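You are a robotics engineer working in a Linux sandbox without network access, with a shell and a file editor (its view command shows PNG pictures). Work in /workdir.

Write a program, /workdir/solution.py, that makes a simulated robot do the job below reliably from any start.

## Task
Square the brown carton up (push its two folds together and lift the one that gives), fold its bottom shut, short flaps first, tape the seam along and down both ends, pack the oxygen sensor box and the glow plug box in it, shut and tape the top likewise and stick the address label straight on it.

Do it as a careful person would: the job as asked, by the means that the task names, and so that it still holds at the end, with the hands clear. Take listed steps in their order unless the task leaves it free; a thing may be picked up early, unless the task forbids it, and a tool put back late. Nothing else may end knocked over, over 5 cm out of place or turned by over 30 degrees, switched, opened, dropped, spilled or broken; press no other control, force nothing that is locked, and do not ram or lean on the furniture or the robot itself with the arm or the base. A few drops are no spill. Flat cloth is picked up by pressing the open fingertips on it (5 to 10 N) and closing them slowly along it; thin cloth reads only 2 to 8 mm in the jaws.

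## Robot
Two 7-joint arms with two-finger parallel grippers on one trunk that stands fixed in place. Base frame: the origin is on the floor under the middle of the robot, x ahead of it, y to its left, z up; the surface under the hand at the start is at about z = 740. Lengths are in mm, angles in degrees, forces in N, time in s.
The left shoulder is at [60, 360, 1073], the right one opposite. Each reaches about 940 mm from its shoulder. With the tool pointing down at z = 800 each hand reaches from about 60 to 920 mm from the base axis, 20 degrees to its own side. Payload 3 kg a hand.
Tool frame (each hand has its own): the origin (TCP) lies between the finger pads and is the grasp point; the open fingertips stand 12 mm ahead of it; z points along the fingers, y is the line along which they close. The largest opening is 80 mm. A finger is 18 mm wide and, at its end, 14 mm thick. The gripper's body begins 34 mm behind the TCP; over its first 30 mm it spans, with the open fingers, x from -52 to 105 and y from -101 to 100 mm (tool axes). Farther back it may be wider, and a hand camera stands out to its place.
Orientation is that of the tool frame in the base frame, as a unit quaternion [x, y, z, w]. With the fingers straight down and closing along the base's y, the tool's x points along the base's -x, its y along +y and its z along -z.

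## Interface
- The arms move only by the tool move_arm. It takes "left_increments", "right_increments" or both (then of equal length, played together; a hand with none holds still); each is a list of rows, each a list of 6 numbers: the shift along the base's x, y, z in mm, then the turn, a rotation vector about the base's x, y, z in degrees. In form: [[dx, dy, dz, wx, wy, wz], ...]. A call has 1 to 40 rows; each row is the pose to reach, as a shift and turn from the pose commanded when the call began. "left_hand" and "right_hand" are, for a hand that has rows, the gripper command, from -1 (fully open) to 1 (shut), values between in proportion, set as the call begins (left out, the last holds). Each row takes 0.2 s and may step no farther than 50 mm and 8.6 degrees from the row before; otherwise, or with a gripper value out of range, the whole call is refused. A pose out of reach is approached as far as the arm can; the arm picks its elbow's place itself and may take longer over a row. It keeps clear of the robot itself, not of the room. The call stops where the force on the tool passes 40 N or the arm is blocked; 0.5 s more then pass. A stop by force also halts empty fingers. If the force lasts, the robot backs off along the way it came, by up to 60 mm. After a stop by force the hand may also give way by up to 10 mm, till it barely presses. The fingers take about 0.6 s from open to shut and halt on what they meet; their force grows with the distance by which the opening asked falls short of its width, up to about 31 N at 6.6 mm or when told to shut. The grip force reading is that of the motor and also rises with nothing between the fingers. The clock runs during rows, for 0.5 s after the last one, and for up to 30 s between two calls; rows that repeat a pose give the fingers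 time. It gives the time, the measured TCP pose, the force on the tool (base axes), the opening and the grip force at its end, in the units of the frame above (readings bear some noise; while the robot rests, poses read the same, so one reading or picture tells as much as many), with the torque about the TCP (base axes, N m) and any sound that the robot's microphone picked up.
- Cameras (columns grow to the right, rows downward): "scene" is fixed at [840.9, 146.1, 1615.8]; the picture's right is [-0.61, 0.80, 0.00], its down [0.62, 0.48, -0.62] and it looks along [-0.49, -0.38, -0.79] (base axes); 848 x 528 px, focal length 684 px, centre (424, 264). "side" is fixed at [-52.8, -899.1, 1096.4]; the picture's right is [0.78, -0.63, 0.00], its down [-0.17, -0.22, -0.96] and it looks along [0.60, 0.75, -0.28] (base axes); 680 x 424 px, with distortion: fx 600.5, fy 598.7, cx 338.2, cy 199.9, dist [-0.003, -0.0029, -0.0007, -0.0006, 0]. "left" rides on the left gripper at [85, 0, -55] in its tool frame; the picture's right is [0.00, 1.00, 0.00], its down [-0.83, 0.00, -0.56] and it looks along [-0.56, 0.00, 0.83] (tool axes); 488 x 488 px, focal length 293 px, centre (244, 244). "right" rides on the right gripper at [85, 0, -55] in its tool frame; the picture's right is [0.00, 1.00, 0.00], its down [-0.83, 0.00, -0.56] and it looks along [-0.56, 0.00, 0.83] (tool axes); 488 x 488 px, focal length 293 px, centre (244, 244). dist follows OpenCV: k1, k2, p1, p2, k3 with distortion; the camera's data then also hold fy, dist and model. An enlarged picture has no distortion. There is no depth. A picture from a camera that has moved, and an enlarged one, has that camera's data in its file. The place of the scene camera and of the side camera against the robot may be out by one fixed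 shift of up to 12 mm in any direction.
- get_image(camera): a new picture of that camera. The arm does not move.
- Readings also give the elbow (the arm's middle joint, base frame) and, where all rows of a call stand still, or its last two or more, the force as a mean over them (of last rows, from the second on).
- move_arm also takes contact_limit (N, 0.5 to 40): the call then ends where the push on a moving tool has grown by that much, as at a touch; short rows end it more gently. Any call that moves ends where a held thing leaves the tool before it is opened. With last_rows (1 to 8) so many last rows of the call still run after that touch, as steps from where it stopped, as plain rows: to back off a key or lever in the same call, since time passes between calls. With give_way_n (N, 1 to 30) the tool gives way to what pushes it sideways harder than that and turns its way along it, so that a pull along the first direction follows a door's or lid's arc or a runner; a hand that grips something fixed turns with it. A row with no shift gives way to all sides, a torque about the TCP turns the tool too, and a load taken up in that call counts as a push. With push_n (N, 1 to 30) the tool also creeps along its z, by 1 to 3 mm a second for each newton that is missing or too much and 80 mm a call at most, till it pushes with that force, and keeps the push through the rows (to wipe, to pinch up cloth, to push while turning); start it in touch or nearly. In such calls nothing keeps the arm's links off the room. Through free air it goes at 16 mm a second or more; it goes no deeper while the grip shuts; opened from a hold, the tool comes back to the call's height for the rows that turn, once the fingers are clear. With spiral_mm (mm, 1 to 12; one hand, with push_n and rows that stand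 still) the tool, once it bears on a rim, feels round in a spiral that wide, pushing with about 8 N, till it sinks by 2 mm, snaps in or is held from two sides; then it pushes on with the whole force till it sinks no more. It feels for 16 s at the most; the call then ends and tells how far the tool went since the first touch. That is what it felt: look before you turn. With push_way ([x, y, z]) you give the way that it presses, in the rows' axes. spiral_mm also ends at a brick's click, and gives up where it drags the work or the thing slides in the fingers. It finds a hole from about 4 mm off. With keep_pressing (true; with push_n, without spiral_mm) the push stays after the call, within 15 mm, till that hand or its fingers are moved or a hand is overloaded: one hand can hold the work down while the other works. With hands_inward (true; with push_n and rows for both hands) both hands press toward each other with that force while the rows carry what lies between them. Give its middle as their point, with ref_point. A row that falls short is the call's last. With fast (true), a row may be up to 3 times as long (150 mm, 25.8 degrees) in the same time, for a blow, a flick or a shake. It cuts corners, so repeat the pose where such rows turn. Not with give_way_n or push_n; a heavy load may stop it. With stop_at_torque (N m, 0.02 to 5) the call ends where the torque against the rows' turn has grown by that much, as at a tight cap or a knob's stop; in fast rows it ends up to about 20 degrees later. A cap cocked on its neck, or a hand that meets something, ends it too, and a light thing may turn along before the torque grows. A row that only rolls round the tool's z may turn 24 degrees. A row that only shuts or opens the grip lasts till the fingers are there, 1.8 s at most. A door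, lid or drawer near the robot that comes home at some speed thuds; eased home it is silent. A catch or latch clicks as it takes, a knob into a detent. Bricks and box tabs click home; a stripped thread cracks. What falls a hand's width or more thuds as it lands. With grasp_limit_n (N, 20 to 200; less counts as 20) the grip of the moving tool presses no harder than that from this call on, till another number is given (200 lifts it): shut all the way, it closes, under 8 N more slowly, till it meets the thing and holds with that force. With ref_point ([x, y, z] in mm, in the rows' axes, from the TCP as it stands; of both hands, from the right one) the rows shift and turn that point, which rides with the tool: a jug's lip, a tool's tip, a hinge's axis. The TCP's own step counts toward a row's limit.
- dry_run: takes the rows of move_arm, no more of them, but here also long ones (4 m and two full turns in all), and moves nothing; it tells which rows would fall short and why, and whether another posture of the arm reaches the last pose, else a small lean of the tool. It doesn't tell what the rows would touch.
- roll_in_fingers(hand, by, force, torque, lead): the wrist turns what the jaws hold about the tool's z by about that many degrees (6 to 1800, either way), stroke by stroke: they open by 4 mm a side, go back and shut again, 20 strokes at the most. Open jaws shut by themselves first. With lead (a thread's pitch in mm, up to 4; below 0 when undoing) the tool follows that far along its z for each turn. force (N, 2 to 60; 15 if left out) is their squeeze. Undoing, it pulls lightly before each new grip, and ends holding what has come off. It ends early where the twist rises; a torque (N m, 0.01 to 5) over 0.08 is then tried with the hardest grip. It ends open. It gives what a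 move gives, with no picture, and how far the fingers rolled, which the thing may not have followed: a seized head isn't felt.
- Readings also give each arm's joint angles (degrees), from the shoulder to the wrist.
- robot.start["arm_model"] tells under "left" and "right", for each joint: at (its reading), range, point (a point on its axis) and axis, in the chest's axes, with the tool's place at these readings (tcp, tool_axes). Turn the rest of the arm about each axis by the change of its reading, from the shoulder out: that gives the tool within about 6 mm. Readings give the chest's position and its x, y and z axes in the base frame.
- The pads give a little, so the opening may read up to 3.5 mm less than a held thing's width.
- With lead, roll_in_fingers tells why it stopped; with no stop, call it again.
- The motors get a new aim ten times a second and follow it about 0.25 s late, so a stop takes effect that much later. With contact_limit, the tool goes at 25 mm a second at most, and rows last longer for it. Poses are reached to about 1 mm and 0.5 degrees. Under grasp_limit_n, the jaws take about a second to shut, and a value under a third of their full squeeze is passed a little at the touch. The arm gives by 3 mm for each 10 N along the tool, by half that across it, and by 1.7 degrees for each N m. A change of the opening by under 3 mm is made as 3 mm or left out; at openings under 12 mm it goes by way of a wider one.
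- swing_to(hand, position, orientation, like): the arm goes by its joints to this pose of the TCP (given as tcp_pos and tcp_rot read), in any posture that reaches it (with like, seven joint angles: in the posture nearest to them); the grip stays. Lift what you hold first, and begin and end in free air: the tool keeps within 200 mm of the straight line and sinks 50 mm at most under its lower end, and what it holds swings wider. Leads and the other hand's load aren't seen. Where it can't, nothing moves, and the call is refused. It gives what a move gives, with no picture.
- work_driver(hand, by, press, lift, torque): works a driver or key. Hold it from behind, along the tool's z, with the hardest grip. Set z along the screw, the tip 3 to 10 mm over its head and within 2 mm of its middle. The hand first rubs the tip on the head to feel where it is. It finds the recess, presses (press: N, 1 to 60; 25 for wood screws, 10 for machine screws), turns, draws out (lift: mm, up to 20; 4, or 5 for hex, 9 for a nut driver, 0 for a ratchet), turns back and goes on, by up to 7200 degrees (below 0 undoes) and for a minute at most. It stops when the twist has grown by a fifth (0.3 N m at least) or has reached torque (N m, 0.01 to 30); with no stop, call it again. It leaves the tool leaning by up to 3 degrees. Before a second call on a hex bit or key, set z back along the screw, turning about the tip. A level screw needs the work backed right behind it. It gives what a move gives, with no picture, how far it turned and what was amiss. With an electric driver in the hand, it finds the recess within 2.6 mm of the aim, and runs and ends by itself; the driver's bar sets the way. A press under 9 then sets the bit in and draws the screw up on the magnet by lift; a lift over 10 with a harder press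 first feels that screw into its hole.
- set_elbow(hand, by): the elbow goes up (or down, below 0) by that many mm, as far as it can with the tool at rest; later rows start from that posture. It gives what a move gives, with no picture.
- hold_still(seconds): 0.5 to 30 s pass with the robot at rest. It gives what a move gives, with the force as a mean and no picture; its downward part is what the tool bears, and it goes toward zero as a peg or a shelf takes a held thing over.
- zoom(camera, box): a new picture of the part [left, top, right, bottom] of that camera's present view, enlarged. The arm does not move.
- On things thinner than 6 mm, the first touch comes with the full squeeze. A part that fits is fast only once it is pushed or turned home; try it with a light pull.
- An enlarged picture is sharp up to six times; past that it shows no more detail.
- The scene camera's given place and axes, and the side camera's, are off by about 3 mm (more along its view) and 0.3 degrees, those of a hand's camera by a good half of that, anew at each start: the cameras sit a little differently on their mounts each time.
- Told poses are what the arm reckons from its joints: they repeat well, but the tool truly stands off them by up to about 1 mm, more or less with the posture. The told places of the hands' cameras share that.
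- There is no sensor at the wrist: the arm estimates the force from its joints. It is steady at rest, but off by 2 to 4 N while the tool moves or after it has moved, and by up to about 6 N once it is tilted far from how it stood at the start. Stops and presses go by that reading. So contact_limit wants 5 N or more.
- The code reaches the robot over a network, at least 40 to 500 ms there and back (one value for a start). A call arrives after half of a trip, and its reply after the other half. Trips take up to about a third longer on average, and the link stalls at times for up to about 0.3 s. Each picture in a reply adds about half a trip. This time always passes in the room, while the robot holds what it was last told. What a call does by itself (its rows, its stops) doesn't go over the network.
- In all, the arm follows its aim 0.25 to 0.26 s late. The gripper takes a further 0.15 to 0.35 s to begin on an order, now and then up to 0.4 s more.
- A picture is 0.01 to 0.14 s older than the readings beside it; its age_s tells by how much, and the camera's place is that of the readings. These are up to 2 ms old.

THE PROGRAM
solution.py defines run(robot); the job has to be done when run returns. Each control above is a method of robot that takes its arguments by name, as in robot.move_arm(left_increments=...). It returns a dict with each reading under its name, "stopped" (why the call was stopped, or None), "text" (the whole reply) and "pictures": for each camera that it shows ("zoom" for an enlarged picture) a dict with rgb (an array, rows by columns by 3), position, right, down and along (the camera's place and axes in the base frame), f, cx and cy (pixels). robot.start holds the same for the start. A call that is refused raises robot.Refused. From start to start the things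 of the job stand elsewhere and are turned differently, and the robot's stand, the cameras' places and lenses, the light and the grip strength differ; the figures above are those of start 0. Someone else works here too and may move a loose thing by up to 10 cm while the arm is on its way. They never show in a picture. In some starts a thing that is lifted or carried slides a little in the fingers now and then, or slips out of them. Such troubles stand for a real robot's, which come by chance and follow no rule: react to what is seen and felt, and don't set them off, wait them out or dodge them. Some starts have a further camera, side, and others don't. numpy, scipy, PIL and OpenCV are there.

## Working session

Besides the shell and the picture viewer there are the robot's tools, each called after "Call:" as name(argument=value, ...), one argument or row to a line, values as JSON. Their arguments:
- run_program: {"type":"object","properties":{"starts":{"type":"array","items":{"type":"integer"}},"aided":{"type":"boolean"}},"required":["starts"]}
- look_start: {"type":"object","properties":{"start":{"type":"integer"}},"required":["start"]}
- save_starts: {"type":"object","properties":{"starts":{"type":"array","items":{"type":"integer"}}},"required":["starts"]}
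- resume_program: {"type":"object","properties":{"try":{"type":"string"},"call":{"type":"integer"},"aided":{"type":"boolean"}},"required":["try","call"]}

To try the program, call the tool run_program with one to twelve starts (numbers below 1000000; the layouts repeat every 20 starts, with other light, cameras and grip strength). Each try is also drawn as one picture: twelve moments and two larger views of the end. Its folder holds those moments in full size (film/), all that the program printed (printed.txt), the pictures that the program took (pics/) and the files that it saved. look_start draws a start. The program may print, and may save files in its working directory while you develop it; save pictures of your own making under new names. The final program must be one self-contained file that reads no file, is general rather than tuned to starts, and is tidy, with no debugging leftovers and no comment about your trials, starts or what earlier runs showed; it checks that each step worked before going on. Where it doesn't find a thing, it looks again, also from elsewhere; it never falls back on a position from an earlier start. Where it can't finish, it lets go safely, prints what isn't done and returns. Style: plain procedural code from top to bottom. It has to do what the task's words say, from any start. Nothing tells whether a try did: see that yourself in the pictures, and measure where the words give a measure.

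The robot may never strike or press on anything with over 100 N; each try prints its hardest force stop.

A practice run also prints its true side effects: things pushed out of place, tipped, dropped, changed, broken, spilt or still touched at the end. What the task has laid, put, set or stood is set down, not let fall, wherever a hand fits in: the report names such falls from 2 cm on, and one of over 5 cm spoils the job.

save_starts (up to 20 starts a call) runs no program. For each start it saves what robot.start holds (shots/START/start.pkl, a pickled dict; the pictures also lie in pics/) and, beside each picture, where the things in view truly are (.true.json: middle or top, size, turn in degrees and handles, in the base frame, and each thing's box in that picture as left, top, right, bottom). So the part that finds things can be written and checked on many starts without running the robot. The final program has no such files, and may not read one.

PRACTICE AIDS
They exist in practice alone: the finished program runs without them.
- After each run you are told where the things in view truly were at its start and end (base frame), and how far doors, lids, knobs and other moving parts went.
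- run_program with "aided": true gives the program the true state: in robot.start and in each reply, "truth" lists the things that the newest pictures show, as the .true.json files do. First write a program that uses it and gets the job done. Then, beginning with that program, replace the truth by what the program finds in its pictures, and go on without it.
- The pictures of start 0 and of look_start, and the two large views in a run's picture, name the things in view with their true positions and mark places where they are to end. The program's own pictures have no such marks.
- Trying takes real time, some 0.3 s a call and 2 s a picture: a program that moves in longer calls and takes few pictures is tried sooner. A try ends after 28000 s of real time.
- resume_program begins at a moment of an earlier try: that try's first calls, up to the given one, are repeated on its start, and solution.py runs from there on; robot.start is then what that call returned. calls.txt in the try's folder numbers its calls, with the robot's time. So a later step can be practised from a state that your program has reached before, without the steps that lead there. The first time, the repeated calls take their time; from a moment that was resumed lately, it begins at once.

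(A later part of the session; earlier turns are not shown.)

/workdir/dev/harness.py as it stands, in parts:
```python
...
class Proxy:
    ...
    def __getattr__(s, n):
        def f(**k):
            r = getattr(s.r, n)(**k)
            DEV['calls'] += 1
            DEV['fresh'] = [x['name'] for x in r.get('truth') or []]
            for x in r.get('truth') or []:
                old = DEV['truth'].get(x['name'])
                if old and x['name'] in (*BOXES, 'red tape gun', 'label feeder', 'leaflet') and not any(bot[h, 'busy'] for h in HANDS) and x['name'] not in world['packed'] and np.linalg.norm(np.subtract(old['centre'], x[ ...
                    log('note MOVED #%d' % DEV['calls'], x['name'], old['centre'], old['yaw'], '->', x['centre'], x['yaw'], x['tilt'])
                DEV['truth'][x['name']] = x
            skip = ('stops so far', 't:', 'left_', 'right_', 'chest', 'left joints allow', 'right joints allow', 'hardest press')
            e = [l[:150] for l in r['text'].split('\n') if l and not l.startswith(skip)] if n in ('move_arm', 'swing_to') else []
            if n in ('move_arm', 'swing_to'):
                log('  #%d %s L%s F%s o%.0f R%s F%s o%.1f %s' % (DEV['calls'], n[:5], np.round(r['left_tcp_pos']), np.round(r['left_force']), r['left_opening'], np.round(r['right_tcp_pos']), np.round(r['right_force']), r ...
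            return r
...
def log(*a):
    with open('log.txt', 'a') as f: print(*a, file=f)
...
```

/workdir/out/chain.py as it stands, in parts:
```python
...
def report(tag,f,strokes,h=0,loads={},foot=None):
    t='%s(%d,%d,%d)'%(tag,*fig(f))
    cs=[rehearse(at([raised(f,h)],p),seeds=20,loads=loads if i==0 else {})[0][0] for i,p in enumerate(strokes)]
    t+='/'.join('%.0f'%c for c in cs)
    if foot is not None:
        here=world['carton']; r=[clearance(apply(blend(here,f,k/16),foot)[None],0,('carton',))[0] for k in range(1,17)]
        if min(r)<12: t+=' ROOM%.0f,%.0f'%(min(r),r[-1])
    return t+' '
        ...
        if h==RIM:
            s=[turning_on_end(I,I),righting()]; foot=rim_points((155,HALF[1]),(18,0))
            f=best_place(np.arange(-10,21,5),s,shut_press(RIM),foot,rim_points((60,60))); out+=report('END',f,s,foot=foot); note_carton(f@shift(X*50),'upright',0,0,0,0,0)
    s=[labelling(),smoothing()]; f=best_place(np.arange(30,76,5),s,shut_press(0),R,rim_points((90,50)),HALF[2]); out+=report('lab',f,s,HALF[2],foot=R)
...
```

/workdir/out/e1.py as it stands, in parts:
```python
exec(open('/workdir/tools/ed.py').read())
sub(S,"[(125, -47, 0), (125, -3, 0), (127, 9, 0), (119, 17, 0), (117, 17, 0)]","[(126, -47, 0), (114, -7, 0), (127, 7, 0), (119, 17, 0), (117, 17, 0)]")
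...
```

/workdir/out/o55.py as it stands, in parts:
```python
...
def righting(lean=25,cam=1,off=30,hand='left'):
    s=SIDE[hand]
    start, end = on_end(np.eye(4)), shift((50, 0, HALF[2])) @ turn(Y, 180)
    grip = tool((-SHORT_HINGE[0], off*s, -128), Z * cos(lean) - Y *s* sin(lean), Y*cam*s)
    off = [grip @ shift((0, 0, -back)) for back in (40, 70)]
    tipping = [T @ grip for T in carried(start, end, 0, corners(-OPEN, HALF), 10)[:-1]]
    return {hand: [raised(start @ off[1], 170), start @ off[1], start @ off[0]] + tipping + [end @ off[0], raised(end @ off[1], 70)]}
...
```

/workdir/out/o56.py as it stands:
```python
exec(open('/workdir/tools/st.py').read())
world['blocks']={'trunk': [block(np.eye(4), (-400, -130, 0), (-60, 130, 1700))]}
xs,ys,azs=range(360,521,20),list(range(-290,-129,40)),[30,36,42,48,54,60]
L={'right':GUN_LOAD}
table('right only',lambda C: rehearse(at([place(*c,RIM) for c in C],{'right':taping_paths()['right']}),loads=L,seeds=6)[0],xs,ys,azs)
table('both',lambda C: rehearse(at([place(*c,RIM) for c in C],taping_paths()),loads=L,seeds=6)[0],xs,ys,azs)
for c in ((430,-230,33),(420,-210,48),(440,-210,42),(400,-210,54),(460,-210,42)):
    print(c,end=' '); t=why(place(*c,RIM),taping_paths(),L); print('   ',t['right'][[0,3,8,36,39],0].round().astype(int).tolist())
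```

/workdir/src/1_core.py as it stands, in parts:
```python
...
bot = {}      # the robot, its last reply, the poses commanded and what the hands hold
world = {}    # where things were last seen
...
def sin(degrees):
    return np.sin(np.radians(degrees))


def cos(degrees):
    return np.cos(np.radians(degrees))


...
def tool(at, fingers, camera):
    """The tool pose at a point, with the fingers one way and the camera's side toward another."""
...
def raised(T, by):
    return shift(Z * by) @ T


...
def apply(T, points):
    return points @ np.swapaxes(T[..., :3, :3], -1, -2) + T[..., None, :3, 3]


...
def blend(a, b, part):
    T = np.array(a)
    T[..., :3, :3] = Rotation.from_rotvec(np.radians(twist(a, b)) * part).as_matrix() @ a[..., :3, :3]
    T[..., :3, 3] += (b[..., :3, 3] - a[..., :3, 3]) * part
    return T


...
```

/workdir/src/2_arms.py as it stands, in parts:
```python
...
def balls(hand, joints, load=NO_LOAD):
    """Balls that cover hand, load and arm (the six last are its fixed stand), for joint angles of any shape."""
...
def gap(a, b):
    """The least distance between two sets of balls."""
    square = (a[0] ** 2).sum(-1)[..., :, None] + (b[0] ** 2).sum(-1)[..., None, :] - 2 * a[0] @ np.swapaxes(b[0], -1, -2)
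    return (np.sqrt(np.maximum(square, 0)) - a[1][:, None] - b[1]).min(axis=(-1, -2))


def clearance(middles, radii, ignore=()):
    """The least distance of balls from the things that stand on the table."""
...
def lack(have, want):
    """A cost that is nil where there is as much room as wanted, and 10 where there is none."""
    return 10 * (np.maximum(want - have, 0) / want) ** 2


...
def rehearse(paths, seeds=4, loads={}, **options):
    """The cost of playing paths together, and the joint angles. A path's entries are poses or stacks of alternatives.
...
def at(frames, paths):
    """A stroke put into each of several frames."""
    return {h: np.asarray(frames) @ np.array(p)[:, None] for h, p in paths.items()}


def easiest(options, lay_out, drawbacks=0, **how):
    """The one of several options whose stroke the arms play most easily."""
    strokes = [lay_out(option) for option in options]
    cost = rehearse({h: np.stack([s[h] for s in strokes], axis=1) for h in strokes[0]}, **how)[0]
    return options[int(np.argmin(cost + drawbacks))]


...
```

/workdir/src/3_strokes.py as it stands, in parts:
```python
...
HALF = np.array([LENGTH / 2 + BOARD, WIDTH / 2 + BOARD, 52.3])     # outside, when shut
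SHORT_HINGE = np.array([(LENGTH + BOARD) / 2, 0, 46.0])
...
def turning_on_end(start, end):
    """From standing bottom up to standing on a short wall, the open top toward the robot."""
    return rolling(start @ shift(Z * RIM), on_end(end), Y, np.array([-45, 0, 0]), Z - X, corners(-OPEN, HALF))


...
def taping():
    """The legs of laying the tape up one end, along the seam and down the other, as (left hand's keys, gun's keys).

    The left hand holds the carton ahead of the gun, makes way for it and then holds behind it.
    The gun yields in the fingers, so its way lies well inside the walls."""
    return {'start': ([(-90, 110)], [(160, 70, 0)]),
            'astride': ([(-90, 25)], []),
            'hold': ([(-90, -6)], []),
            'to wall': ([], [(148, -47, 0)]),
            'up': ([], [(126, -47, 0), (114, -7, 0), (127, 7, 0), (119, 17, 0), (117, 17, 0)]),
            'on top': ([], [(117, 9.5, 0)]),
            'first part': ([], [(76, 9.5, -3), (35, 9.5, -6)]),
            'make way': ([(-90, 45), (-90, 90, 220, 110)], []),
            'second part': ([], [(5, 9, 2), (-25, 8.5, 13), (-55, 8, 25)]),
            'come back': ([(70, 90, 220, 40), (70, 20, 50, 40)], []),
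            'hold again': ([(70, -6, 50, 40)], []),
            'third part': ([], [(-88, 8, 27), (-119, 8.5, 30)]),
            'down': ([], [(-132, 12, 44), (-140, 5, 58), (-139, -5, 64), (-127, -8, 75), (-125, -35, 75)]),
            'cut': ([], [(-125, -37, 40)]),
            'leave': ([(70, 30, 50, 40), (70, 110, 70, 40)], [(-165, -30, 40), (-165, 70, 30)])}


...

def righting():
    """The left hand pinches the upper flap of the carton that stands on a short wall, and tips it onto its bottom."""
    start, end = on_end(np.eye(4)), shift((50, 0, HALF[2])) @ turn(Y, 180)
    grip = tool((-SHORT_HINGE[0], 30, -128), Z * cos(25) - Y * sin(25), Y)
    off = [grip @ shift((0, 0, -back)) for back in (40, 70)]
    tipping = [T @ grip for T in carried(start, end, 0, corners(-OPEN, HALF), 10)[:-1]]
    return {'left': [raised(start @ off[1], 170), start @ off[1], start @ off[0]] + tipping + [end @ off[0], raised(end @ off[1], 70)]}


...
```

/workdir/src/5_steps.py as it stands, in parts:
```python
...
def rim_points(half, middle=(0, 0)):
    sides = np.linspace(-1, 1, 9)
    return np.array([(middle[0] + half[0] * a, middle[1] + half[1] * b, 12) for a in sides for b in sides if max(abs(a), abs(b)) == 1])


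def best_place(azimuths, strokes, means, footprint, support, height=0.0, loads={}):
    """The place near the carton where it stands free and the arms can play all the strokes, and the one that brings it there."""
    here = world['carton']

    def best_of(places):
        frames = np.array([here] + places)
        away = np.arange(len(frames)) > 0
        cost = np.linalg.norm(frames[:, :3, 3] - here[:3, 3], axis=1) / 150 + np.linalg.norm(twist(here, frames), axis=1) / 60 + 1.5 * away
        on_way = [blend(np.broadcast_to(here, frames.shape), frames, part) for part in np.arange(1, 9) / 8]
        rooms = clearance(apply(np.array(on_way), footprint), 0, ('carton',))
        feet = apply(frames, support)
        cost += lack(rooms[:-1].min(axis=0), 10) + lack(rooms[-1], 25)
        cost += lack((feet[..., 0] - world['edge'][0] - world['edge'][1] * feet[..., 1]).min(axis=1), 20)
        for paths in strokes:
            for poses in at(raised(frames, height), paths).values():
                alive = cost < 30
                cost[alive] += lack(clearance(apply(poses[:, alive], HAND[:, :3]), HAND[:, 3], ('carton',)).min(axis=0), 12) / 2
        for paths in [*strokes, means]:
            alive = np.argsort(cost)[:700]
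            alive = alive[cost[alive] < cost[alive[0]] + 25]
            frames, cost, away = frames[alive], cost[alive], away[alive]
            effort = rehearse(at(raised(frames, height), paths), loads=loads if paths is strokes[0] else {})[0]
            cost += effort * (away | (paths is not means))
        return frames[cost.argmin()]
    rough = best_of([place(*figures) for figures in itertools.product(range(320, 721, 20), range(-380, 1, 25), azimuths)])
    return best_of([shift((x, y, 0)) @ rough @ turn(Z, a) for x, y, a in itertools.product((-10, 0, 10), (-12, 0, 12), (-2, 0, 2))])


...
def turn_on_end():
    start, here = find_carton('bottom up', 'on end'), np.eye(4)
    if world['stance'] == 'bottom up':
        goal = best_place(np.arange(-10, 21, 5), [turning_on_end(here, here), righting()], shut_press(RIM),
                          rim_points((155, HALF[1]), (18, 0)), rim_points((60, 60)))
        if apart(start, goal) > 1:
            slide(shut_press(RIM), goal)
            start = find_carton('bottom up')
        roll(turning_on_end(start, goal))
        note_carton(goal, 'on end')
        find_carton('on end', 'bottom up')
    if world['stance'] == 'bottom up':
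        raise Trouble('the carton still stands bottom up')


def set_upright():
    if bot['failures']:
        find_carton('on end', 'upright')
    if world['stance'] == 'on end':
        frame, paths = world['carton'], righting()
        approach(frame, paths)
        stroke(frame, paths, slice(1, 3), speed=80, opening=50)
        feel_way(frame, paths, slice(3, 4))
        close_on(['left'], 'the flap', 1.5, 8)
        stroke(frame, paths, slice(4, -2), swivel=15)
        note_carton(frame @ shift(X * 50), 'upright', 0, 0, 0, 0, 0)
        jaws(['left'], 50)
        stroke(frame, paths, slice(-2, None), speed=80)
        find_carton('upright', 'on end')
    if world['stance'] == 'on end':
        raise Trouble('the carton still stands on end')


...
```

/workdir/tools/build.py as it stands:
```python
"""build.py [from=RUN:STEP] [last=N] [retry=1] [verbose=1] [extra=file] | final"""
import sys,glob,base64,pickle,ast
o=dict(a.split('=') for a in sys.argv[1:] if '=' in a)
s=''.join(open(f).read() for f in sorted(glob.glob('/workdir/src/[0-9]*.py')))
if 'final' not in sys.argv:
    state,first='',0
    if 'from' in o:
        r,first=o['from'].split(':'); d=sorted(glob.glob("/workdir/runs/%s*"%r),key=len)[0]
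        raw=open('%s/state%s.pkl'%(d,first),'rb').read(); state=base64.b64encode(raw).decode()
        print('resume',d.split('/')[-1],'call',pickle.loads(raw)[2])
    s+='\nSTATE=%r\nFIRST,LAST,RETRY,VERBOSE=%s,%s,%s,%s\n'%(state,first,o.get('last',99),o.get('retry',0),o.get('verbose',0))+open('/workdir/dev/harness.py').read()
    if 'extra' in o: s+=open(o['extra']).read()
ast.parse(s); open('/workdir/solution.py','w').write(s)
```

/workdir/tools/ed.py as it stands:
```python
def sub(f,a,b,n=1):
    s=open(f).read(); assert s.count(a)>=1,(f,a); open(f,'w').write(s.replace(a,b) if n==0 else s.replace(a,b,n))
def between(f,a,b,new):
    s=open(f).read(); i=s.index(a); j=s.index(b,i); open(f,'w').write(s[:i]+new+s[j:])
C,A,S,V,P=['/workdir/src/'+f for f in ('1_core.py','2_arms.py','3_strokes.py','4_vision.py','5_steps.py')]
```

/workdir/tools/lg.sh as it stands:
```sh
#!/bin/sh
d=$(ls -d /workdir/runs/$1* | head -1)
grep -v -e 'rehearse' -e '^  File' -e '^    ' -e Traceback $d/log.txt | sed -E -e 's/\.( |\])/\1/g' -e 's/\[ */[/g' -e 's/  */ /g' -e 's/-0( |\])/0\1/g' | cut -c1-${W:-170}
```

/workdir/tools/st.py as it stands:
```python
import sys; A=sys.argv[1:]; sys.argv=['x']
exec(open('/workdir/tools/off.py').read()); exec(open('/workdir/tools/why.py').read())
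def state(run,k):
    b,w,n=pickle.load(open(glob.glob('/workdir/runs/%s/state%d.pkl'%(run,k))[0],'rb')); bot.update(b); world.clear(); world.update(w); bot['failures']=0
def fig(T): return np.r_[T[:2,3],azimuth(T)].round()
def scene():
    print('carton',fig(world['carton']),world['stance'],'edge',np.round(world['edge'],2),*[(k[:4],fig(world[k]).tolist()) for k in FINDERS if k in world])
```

```bash
cd /workdir && python3 - <<'EOF'
exec(open('/workdir/tools/ed.py').read())
sub(S,"'start': ([(-90, 110)], [(160, 70, 0)])","'start': ([(-90, 85)], [(165, 130, 0)])")
sub(S,"def righting():","def righting(lean):")
sub(S,"grip = tool((-SHORT_HINGE[0], 30, -128), Z * cos(25) - Y * sin(25), Y)","grip = tool((-SHORT_HINGE[0], 55 - lean, -128), Z * cos(lean) - Y * sin(lean), Y)")
sub(P,"""        for paths in strokes:
            for poses in at(raised(frames, height), paths).values():""","""        for ways in strokes:
            for poses in at(raised(frames, height), ways[0]).values():""")
between(P,"        for paths in [*strokes, means]:","        return frames[cost.argmin()]","""        for ways in [*strokes, [means]]:
            alive = np.argsort(cost)[:700]
            alive = alive[cost[alive] < cost[alive[0]] + 25]
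            frames, cost, away = frames[alive], cost[alive], away[alive]
            efforts = [rehearse(at(raised(frames, height), paths), loads=loads if ways is strokes[0] else {})[0] for paths in ways]
            cost += np.min(efforts, axis=0) * (away | (ways[0] is not means))
""")
sub(P,'''and the one that brings it there."""
    here = world['carton']
''','''and the one that brings it there.

    A stroke may be given as a list of ways to play it."""
    here, strokes = world['carton'], [ways if isinstance(ways, list) else [ways] for ways in strokes]
    swept = footprint if world['stance'] == 'lying' else rim_points(HALF)
''')
between(P,"        on_way = [blend(","        cost += lack((feet[","""        on_way = np.array([blend(np.broadcast_to(here, frames.shape), frames, part / 8) for part in range(1, 8)])
        cost += lack(clearance(apply(on_way, swept), 0, ('carton',)).min(axis=0), 10)
        cost += lack(clearance(apply(frames, footprint), 0, ('carton',)), 25)
        feet = apply(frames, support)
""")
sub(P,"[turning_on_end(here, here), righting()]","[turning_on_end(here, here), [righting(lean) for lean in RIGHTING_LEANS]]")
sub(P,"np.arange(-10, 21, 5)","np.arange(-10, 26, 5)")
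sub(P,"""        frame, paths = world['carton'], righting()
""","""        frame = world['carton']
        paths = easiest([righting(lean) for lean in RIGHTING_LEANS], lambda paths: {'left': frame @ paths['left']}, seeds=20)
""")
sub(S,"def righting(lean):","RIGHTING_LEANS = 25, 32, 40\n\n\ndef righting(lean):")
sub('/workdir/out/chain.py',"s=[turning_on_end(I,I),righting()];","s=[turning_on_end(I,I),[righting(l) for l in RIGHTING_LEANS]];")
sub('/workdir/out/chain.py',"report('END',f,s,foot=foot)","report('END',f,s[:1]+s[1],foot=R)")
sub('/workdir/out/chain.py',"np.arange(-10,21,5)","np.arange(-10,26,5)")
EOF
sed -i 's/^table(.right only.*//; s/^for c in.*/for c in ((430,-230,33),(420,-220,38),(440,-210,36)):/; s/; print(.   .,t\[.*//' out/o56.py; python3 out/o56.py; grep -ho 'gap-\?[0-9]*' runs/104*/log.txt | sed 's/gap//' | sort -n | uniq -c | head -12 | tr '\n' ' '; cat out/c1.txt out/c2.txt | grep -e '^8 ' -e '^11 ' -e '^3 '
```

```text
## both 6.6s cols y [-290, -250, -210, -170, -130] az [30, 36, 42, 48, 54, 60]
360   #  #  #  #  # |   #  #  #  #  # |   #  #  # 79  # |   #  # 77 43 47 |   #  #  # 49 20 |   #  #  # 89 30
380  98  #  #  #  # |  90 70 68  #  # |   # 63 34 36  # |   #  # 43 15 14 |   #  #  # 30 14 |   #  #  # 71 30
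400  29 47  #  #  # |  58 18 25  #  # |   # 40 10 11 58 |   # 96 29  6  2 |   #  # 75 31 11 |   #  #  # 90 51
420   7 14 89  #  # |  30  6  6 57  # |  72 31  6  1 21 |   # 81 33 11  2 |   #  # 93 50 22 |   #  #  #  #  #
440  11  3 51  #  # |  43  8  0 22 45 |  92 44 11  2  2 |   #  # 54 23 11 |   #  #  # 95 55 |   #  #  #  #  #
460  30  2 20 50  # |  81 27  2  3 10 |   # 83 35  8  1 |   #  #  # 61 29 |   #  #  #  #  # |   #  #  #  #  #
480  69 14  3 13 19 |   # 68 19  1  0 |   #  # 87 36  9 |   #  #  #  # 86 |   #  #  #  #  # |   #  #  #  #  #
500   # 46  6  1  8 |   #  # 60 16  1 |   #  #  #  # 60 |   #  #  #  #  # |   #  #  #  #  # |   #  #  #  #  #
520   #  # 32  3  1 |   #  #  # 72 39 |   #  #  #  #  # |   #  #  #  #  # |   #  #  #  #  # |   #  #  #  #  #
(430, -230, 33) cost 4.6
  right rows 45 joint4 12@39 jump 20 things 95@44 handz 139@38 armz 278@38 stand 495@44 own 15@36 other 21@30
  left rows 45 joint7 10@2 jump 20 things 95@19 handz 229@2 armz 344@31 stand 49@16 own 248@23 other 21@30
(420, -220, 38) cost 2.8
  right rows 45 joint4 15@39 jump 20 things 100@44 handz 139@38 armz 278@38 stand 495@44 own 33@38 other 21@30
  left rows 45 joint7 11@2 jump 18 things 96@19 handz 229@2 armz 344@31 stand 35@16 own 274@24 other 21@30
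(440, -210, 36) cost 0.9
  right rows 45 joint4 14@37 jump 20 things 97@44 handz 139@38 armz 278@38 stand 494@44 own 25@38 other 21@30
  left rows 45 joint7 12@2 jump 18 things 100@19 handz 229@2 armz 344@31 stand 61@16 own 255@23 other 21@30
      1 11       4 12       1 13       1 15       1 17       1 18       5 19       6 20      10 21       8 22       7 23       8 24 8 sq(420,-92,98)1/0/0 up(430,-193,77)0 sh(450,-142,63)0/0 TAPE(460,-30,43)2/0 END(420,-142,3)0/1 ROOM-3,29 sh(470,-55,53)1/3/0 o-22,0:0 g36,0:0 TAPE(460,-55,43)0/1 lab(460,-55,53)1/0 
11 sq(440,-80,90)0/0/0 up(440,-180,80)0 sh(440,-180,80)0/0 TAPE(530,-93,33)1/0 END(530,-92,22)0/1 sh(570,-67,38)0/1/0 o22,0:0 g22,0:0 TAPE(550,-68,33)1/0 lab(550,-68,52)1/0 
```

```bash
cd /workdir && pkill -f chain.py; python3 - <<'EOF'
exec(open('/workdir/tools/ed.py').read())
sub('/workdir/dev/harness.py',"(np.round(r['right_wrist_torque'], 1).tolist(), r['right_gripper_force']) if bot['right', 'busy'] else ''","(np.round(r['right_joint angles']).astype(int).tolist(), own_gap(r), round(r['right_gripper_force'])) if bot['right', 'busy'] else ''")
open('/workdir/dev/harness.py','a').write('''
def own_gap(r):
    m, q = balls('right', np.array(r['right_joint angles']), bot['right', 'load'])
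    return int(gap((m[:-15], q[:-15]), (m[-6:], q[-6:])))
_take_up = take_up
def take_up(frame, paths, **how):
    if len(paths.get('right', ())) > 25 and how.get('loads'):
        t = rehearse(at([frame], paths), seeds=40, **how)[1]['right'][:, 0]; log('note model', t[[0, 8, 20, -9, -6]].round().astype(int).tolist())
    _take_up(frame, paths, **how)
''')
EOF
python3 tools/build.py from=104_start12:5 retry=1 last=10
```

```text
resume 104_start12 call 120
```

Call:
resume_program(
  try="104_start12",
  call=120,
  aided=true,
)

```text
start 12: the program ran to its end; ended at 995 s after 284 calls; force stops 0; side effects: none; picture: runs/105_start12/film.png
truly, at the start (base frame, mm): oxygen sensor box middle [313.0, -8.0, 760.0], turned -40.0 degrees; brown carton inside top [332.0, -262.0, 828.0], turned -83.0 degrees; glow plug box middle [445.0, 140.0, 757.0], turned -141.0 degrees; address label middle [548.0, -33.0, 815.0], turned -73.0 degrees; label feeder middle [573.0, -26.0, 777.0], turned -73.0 degrees; brown carton back top flap middle [489.0, -414.0, 752.0], turned to 0.0 degrees (shut 90.0, open 0.0); brown carton back wall middle [396.0, -425.0, 752.0], turned to 178.0 degrees (shut 90.0, open 0.0); brown carton right top flap middle [490.0, -449.0, 745.0], turned to -0.0 degrees (shut 90.0, open 0.0); brown carton right wall middle [400.0, -460.0, 745.0], turned to 2.0 degrees (shut 90.0, open 0.0); brown carton front top flap middle [469.0, -245.0, 742.0], turned to 0.0 degrees (shut 90.0, open 0.0); brown carton left top flap middle [461.0, -211.0, 749.0], turned to 0.0 degrees (shut 90.0, open 0.0); brown carton left wall middle [372.0, -221.0, 749.0], turned to 2.0 degrees (shut 90.0, open 0.0); brown carton back bottom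 flap middle [303.0, -436.0, 752.0], turned to 0.0 degrees (shut 90.0, open 0.0); brown carton right bottom flap middle [311.0, -470.0, 745.0], turned to -0.0 degrees (shut 90.0, open 0.0); brown carton front bottom flap middle [283.0, -267.0, 742.0], turned to 0.0 degrees (shut 90.0, open 0.0); brown carton left bottom flap middle [283.0, -232.0, 749.0], turned to 0.0 degrees (shut 90.0, open 0.0)
truly, at the end (base frame, mm): brown carton middle [407.0, -234.0, 792.0], turned 57.0 degrees; oxygen sensor box middle [313.0, -8.0, 760.0], turned -40.0 degrees; brown carton inside top [480.0, -281.0, 748.0], turned 57.0 degrees; glow plug box middle [445.0, 140.0, 757.0], turned -141.0 degrees; address label middle [548.0, -33.0, 815.0], turned -73.0 degrees; brown carton front top flap middle [400.0, -229.0, 885.0], turned to -11.4 degrees (shut 90.0, open 0.0); brown carton back top flap middle [561.0, -332.0, 885.0], turned to -11.5 degrees (shut 90.0, open 0.0); brown carton right top flap middle [547.0, -178.0, 882.0], turned to 0.1 degrees (shut 90.0, open 0.0); brown carton left top flap middle [414.0, -382.0, 882.0], turned to 0.0 degrees (shut 90.0, open 0.0); brown carton back wall middle [553.0, -327.0, 792.0], turned to 90.7 degrees (shut 90.0, open 0.0); brown carton right wall middle [547.0, -178.0, 792.0], turned to 89.3 degrees (shut 90.0, open 0.0); brown carton left wall middle [414.0, -382.0, 792.0], turned to 89.3 degrees (shut 90.0, open 0.0); brown carton right bottom flap middle [524.0, -214.0, 749.0], turned to 94.9 degrees (shut 90.0, open 0.0); brown carton left bottom flap middle [437.0, -346.0, 749.0], turned to 95.1 degrees (shut 90.0, open 0.0); brown carton front bottom flap middle [443.0, -257.0, 742.0], turned to 90.5 degrees (shut 90.0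, open 0.0); brown carton back bottom flap middle [517.0, -303.0, 742.0], turned to 90.5 degrees (shut 90.0, open 0.0)
truly, parts that move: brown carton back top flap turns from 90 (shut) to 0 (open) degrees: 0 at the start, -11.8 to 8.7 on the way, -11.5 at the end; brown carton back wall turns from 90 (shut) to 0 (open) degrees: 178 at the start, 45 to 178 on the way, 90.7 at the end; brown carton right top flap turns from 90 (shut) to 0 (open) degrees: -0 at the start, -0 to 0.4 on the way, 0.1 at the end; brown carton right wall turns from 90 (shut) to 0 (open) degrees: 2 at the start, 2 to 135 on the way, 89.3 at the end; brown carton front top flap turns from 90 (shut) to 0 (open) degrees: 0 at the start, -11.8 to 1.7 on the way, -11.4 at the end; brown carton left top flap turns from 90 (shut) to 0 (open) degrees: 0 at the start, 0 to 0 on the way, 0 at the end; brown carton left wall turns from 90 (shut) to 0 (open) degrees: 2 at the start, 2 to 135 on the way, 89.3 at the end; brown carton back bottom flap turns from 90 (shut) to 0 (open) degrees: 0 at the start, -12.1 to 90.7 on the way, 90.5 at the end
DONE to 9 call 400 MB 306 cpu 104
```

```bash
cd /workdir; W=220 tools/lg.sh 105 | grep -e note -e leant -e place -e 'STEP' | head -80
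```

```text
STEP 5 fold the long bottom flaps call 120 t 290.4
 place [420 -217 37] 27s
STEP 6 tape the bottom call 149 t 379.2
note model [[-10, 18, 20, 87, 60, 109, 68], [-10, 17, 18, 104, 55, 103, 52], [-17, -1, 14, 126, 53, 109, 41], [-31, -20, -21, 161, 20, 116, -46], [-26, -14, -21, 162, 23, 109, -48]]
 #191 move_ L[443 -135 941] F[-1 3 10] o14 R[185 -389 1016] F[6 -4 1] o26.5 ['the right upper arm leant on something, up to 10 N'] ([-27, -14, -25, 161, 19, 114, -53], 14, 21) 
 #192 move_ L[443 -135 941] F[-1 3 11] o14 R[183 -388 974] F[2 -1 -2] o27.2 ['the right upper arm leant on something, up to 11 N'] ([-25, -6, -26, 162, 20, 107, -65], 15, 21) 
note direct room -10
note taped False
note model [[-10, 19, 20, 87, 60, 109, 68], [-10, 17, 18, 104, 55, 103, 52], [-17, -1, 14, 126, 53, 109, 41], [-31, -20, -21, 161, 20, 116, -47], [-26, -13, -21, 162, 23, 109, -48]]
 #251 move_ L[444 -135 941] F[0 3 11] o14 R[185 -390 1015] F[8 -4 0] o25.7 ['the right upper arm leant on something, up to 10 N'] ([-27, -14, -24, 161, 19, 114, -54], 16, 20) 
 #252 move_ L[444 -135 941] F[-1 3 13] o14 R[183 -389 973] F[2 0 -4] o27.0 ['the right upper arm leant on something, up to 12 N'] ([-26, -5, -26, 161, 19, 107, -66], 16, 20) 
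note direct room 8
note taped False
note model [[-10, 17, 19, 88, 60, 109, 67], [-11, 16, 18, 105, 56, 102, 52], [-17, -2, 14, 127, 53, 109, 41], [-31, -21, -22, 162, 19, 116, -46], [-26, -14, -22, 163, 22, 109, -48]]
 #309 move_ L[439 -136 941] F[-1 2 11] o14 R[180 -388 1014] F[3 -1 -2] o27.5 ['the right upper arm leant on something, up to 10 N'] ([-28, -15, -25, 162, 18, 113, -54], 11, 21) 
 #310 move_ L[440 -136 941] F[0 2 10] o14 R[180 -388 973] F[1 -1 -4] o27.4 ['the right upper arm leant on something, up to 4 N'] ([-26, -6, -26, 162, 19, 107, -65], 13, 21) 
note direct room 10
note taped False
note the tape may not cover all of the seam
STEP 7 turn the carton on end call 332 t 808.2
 place [480 -255 2] 15s
STEP 8 set it upright call 371 t 901.3
STEP 9 open the top call 387 t 942.2
 place [480 -280 57] 18s
```

```bash
cd /workdir; wc -l src/*.py dev/harness.py
```

```text
  169 src/1_core.py
  231 src/2_arms.py
  295 src/3_strokes.py
  427 src/4_vision.py
  603 src/5_steps.py
  150 dev/harness.py
 1875 total
```

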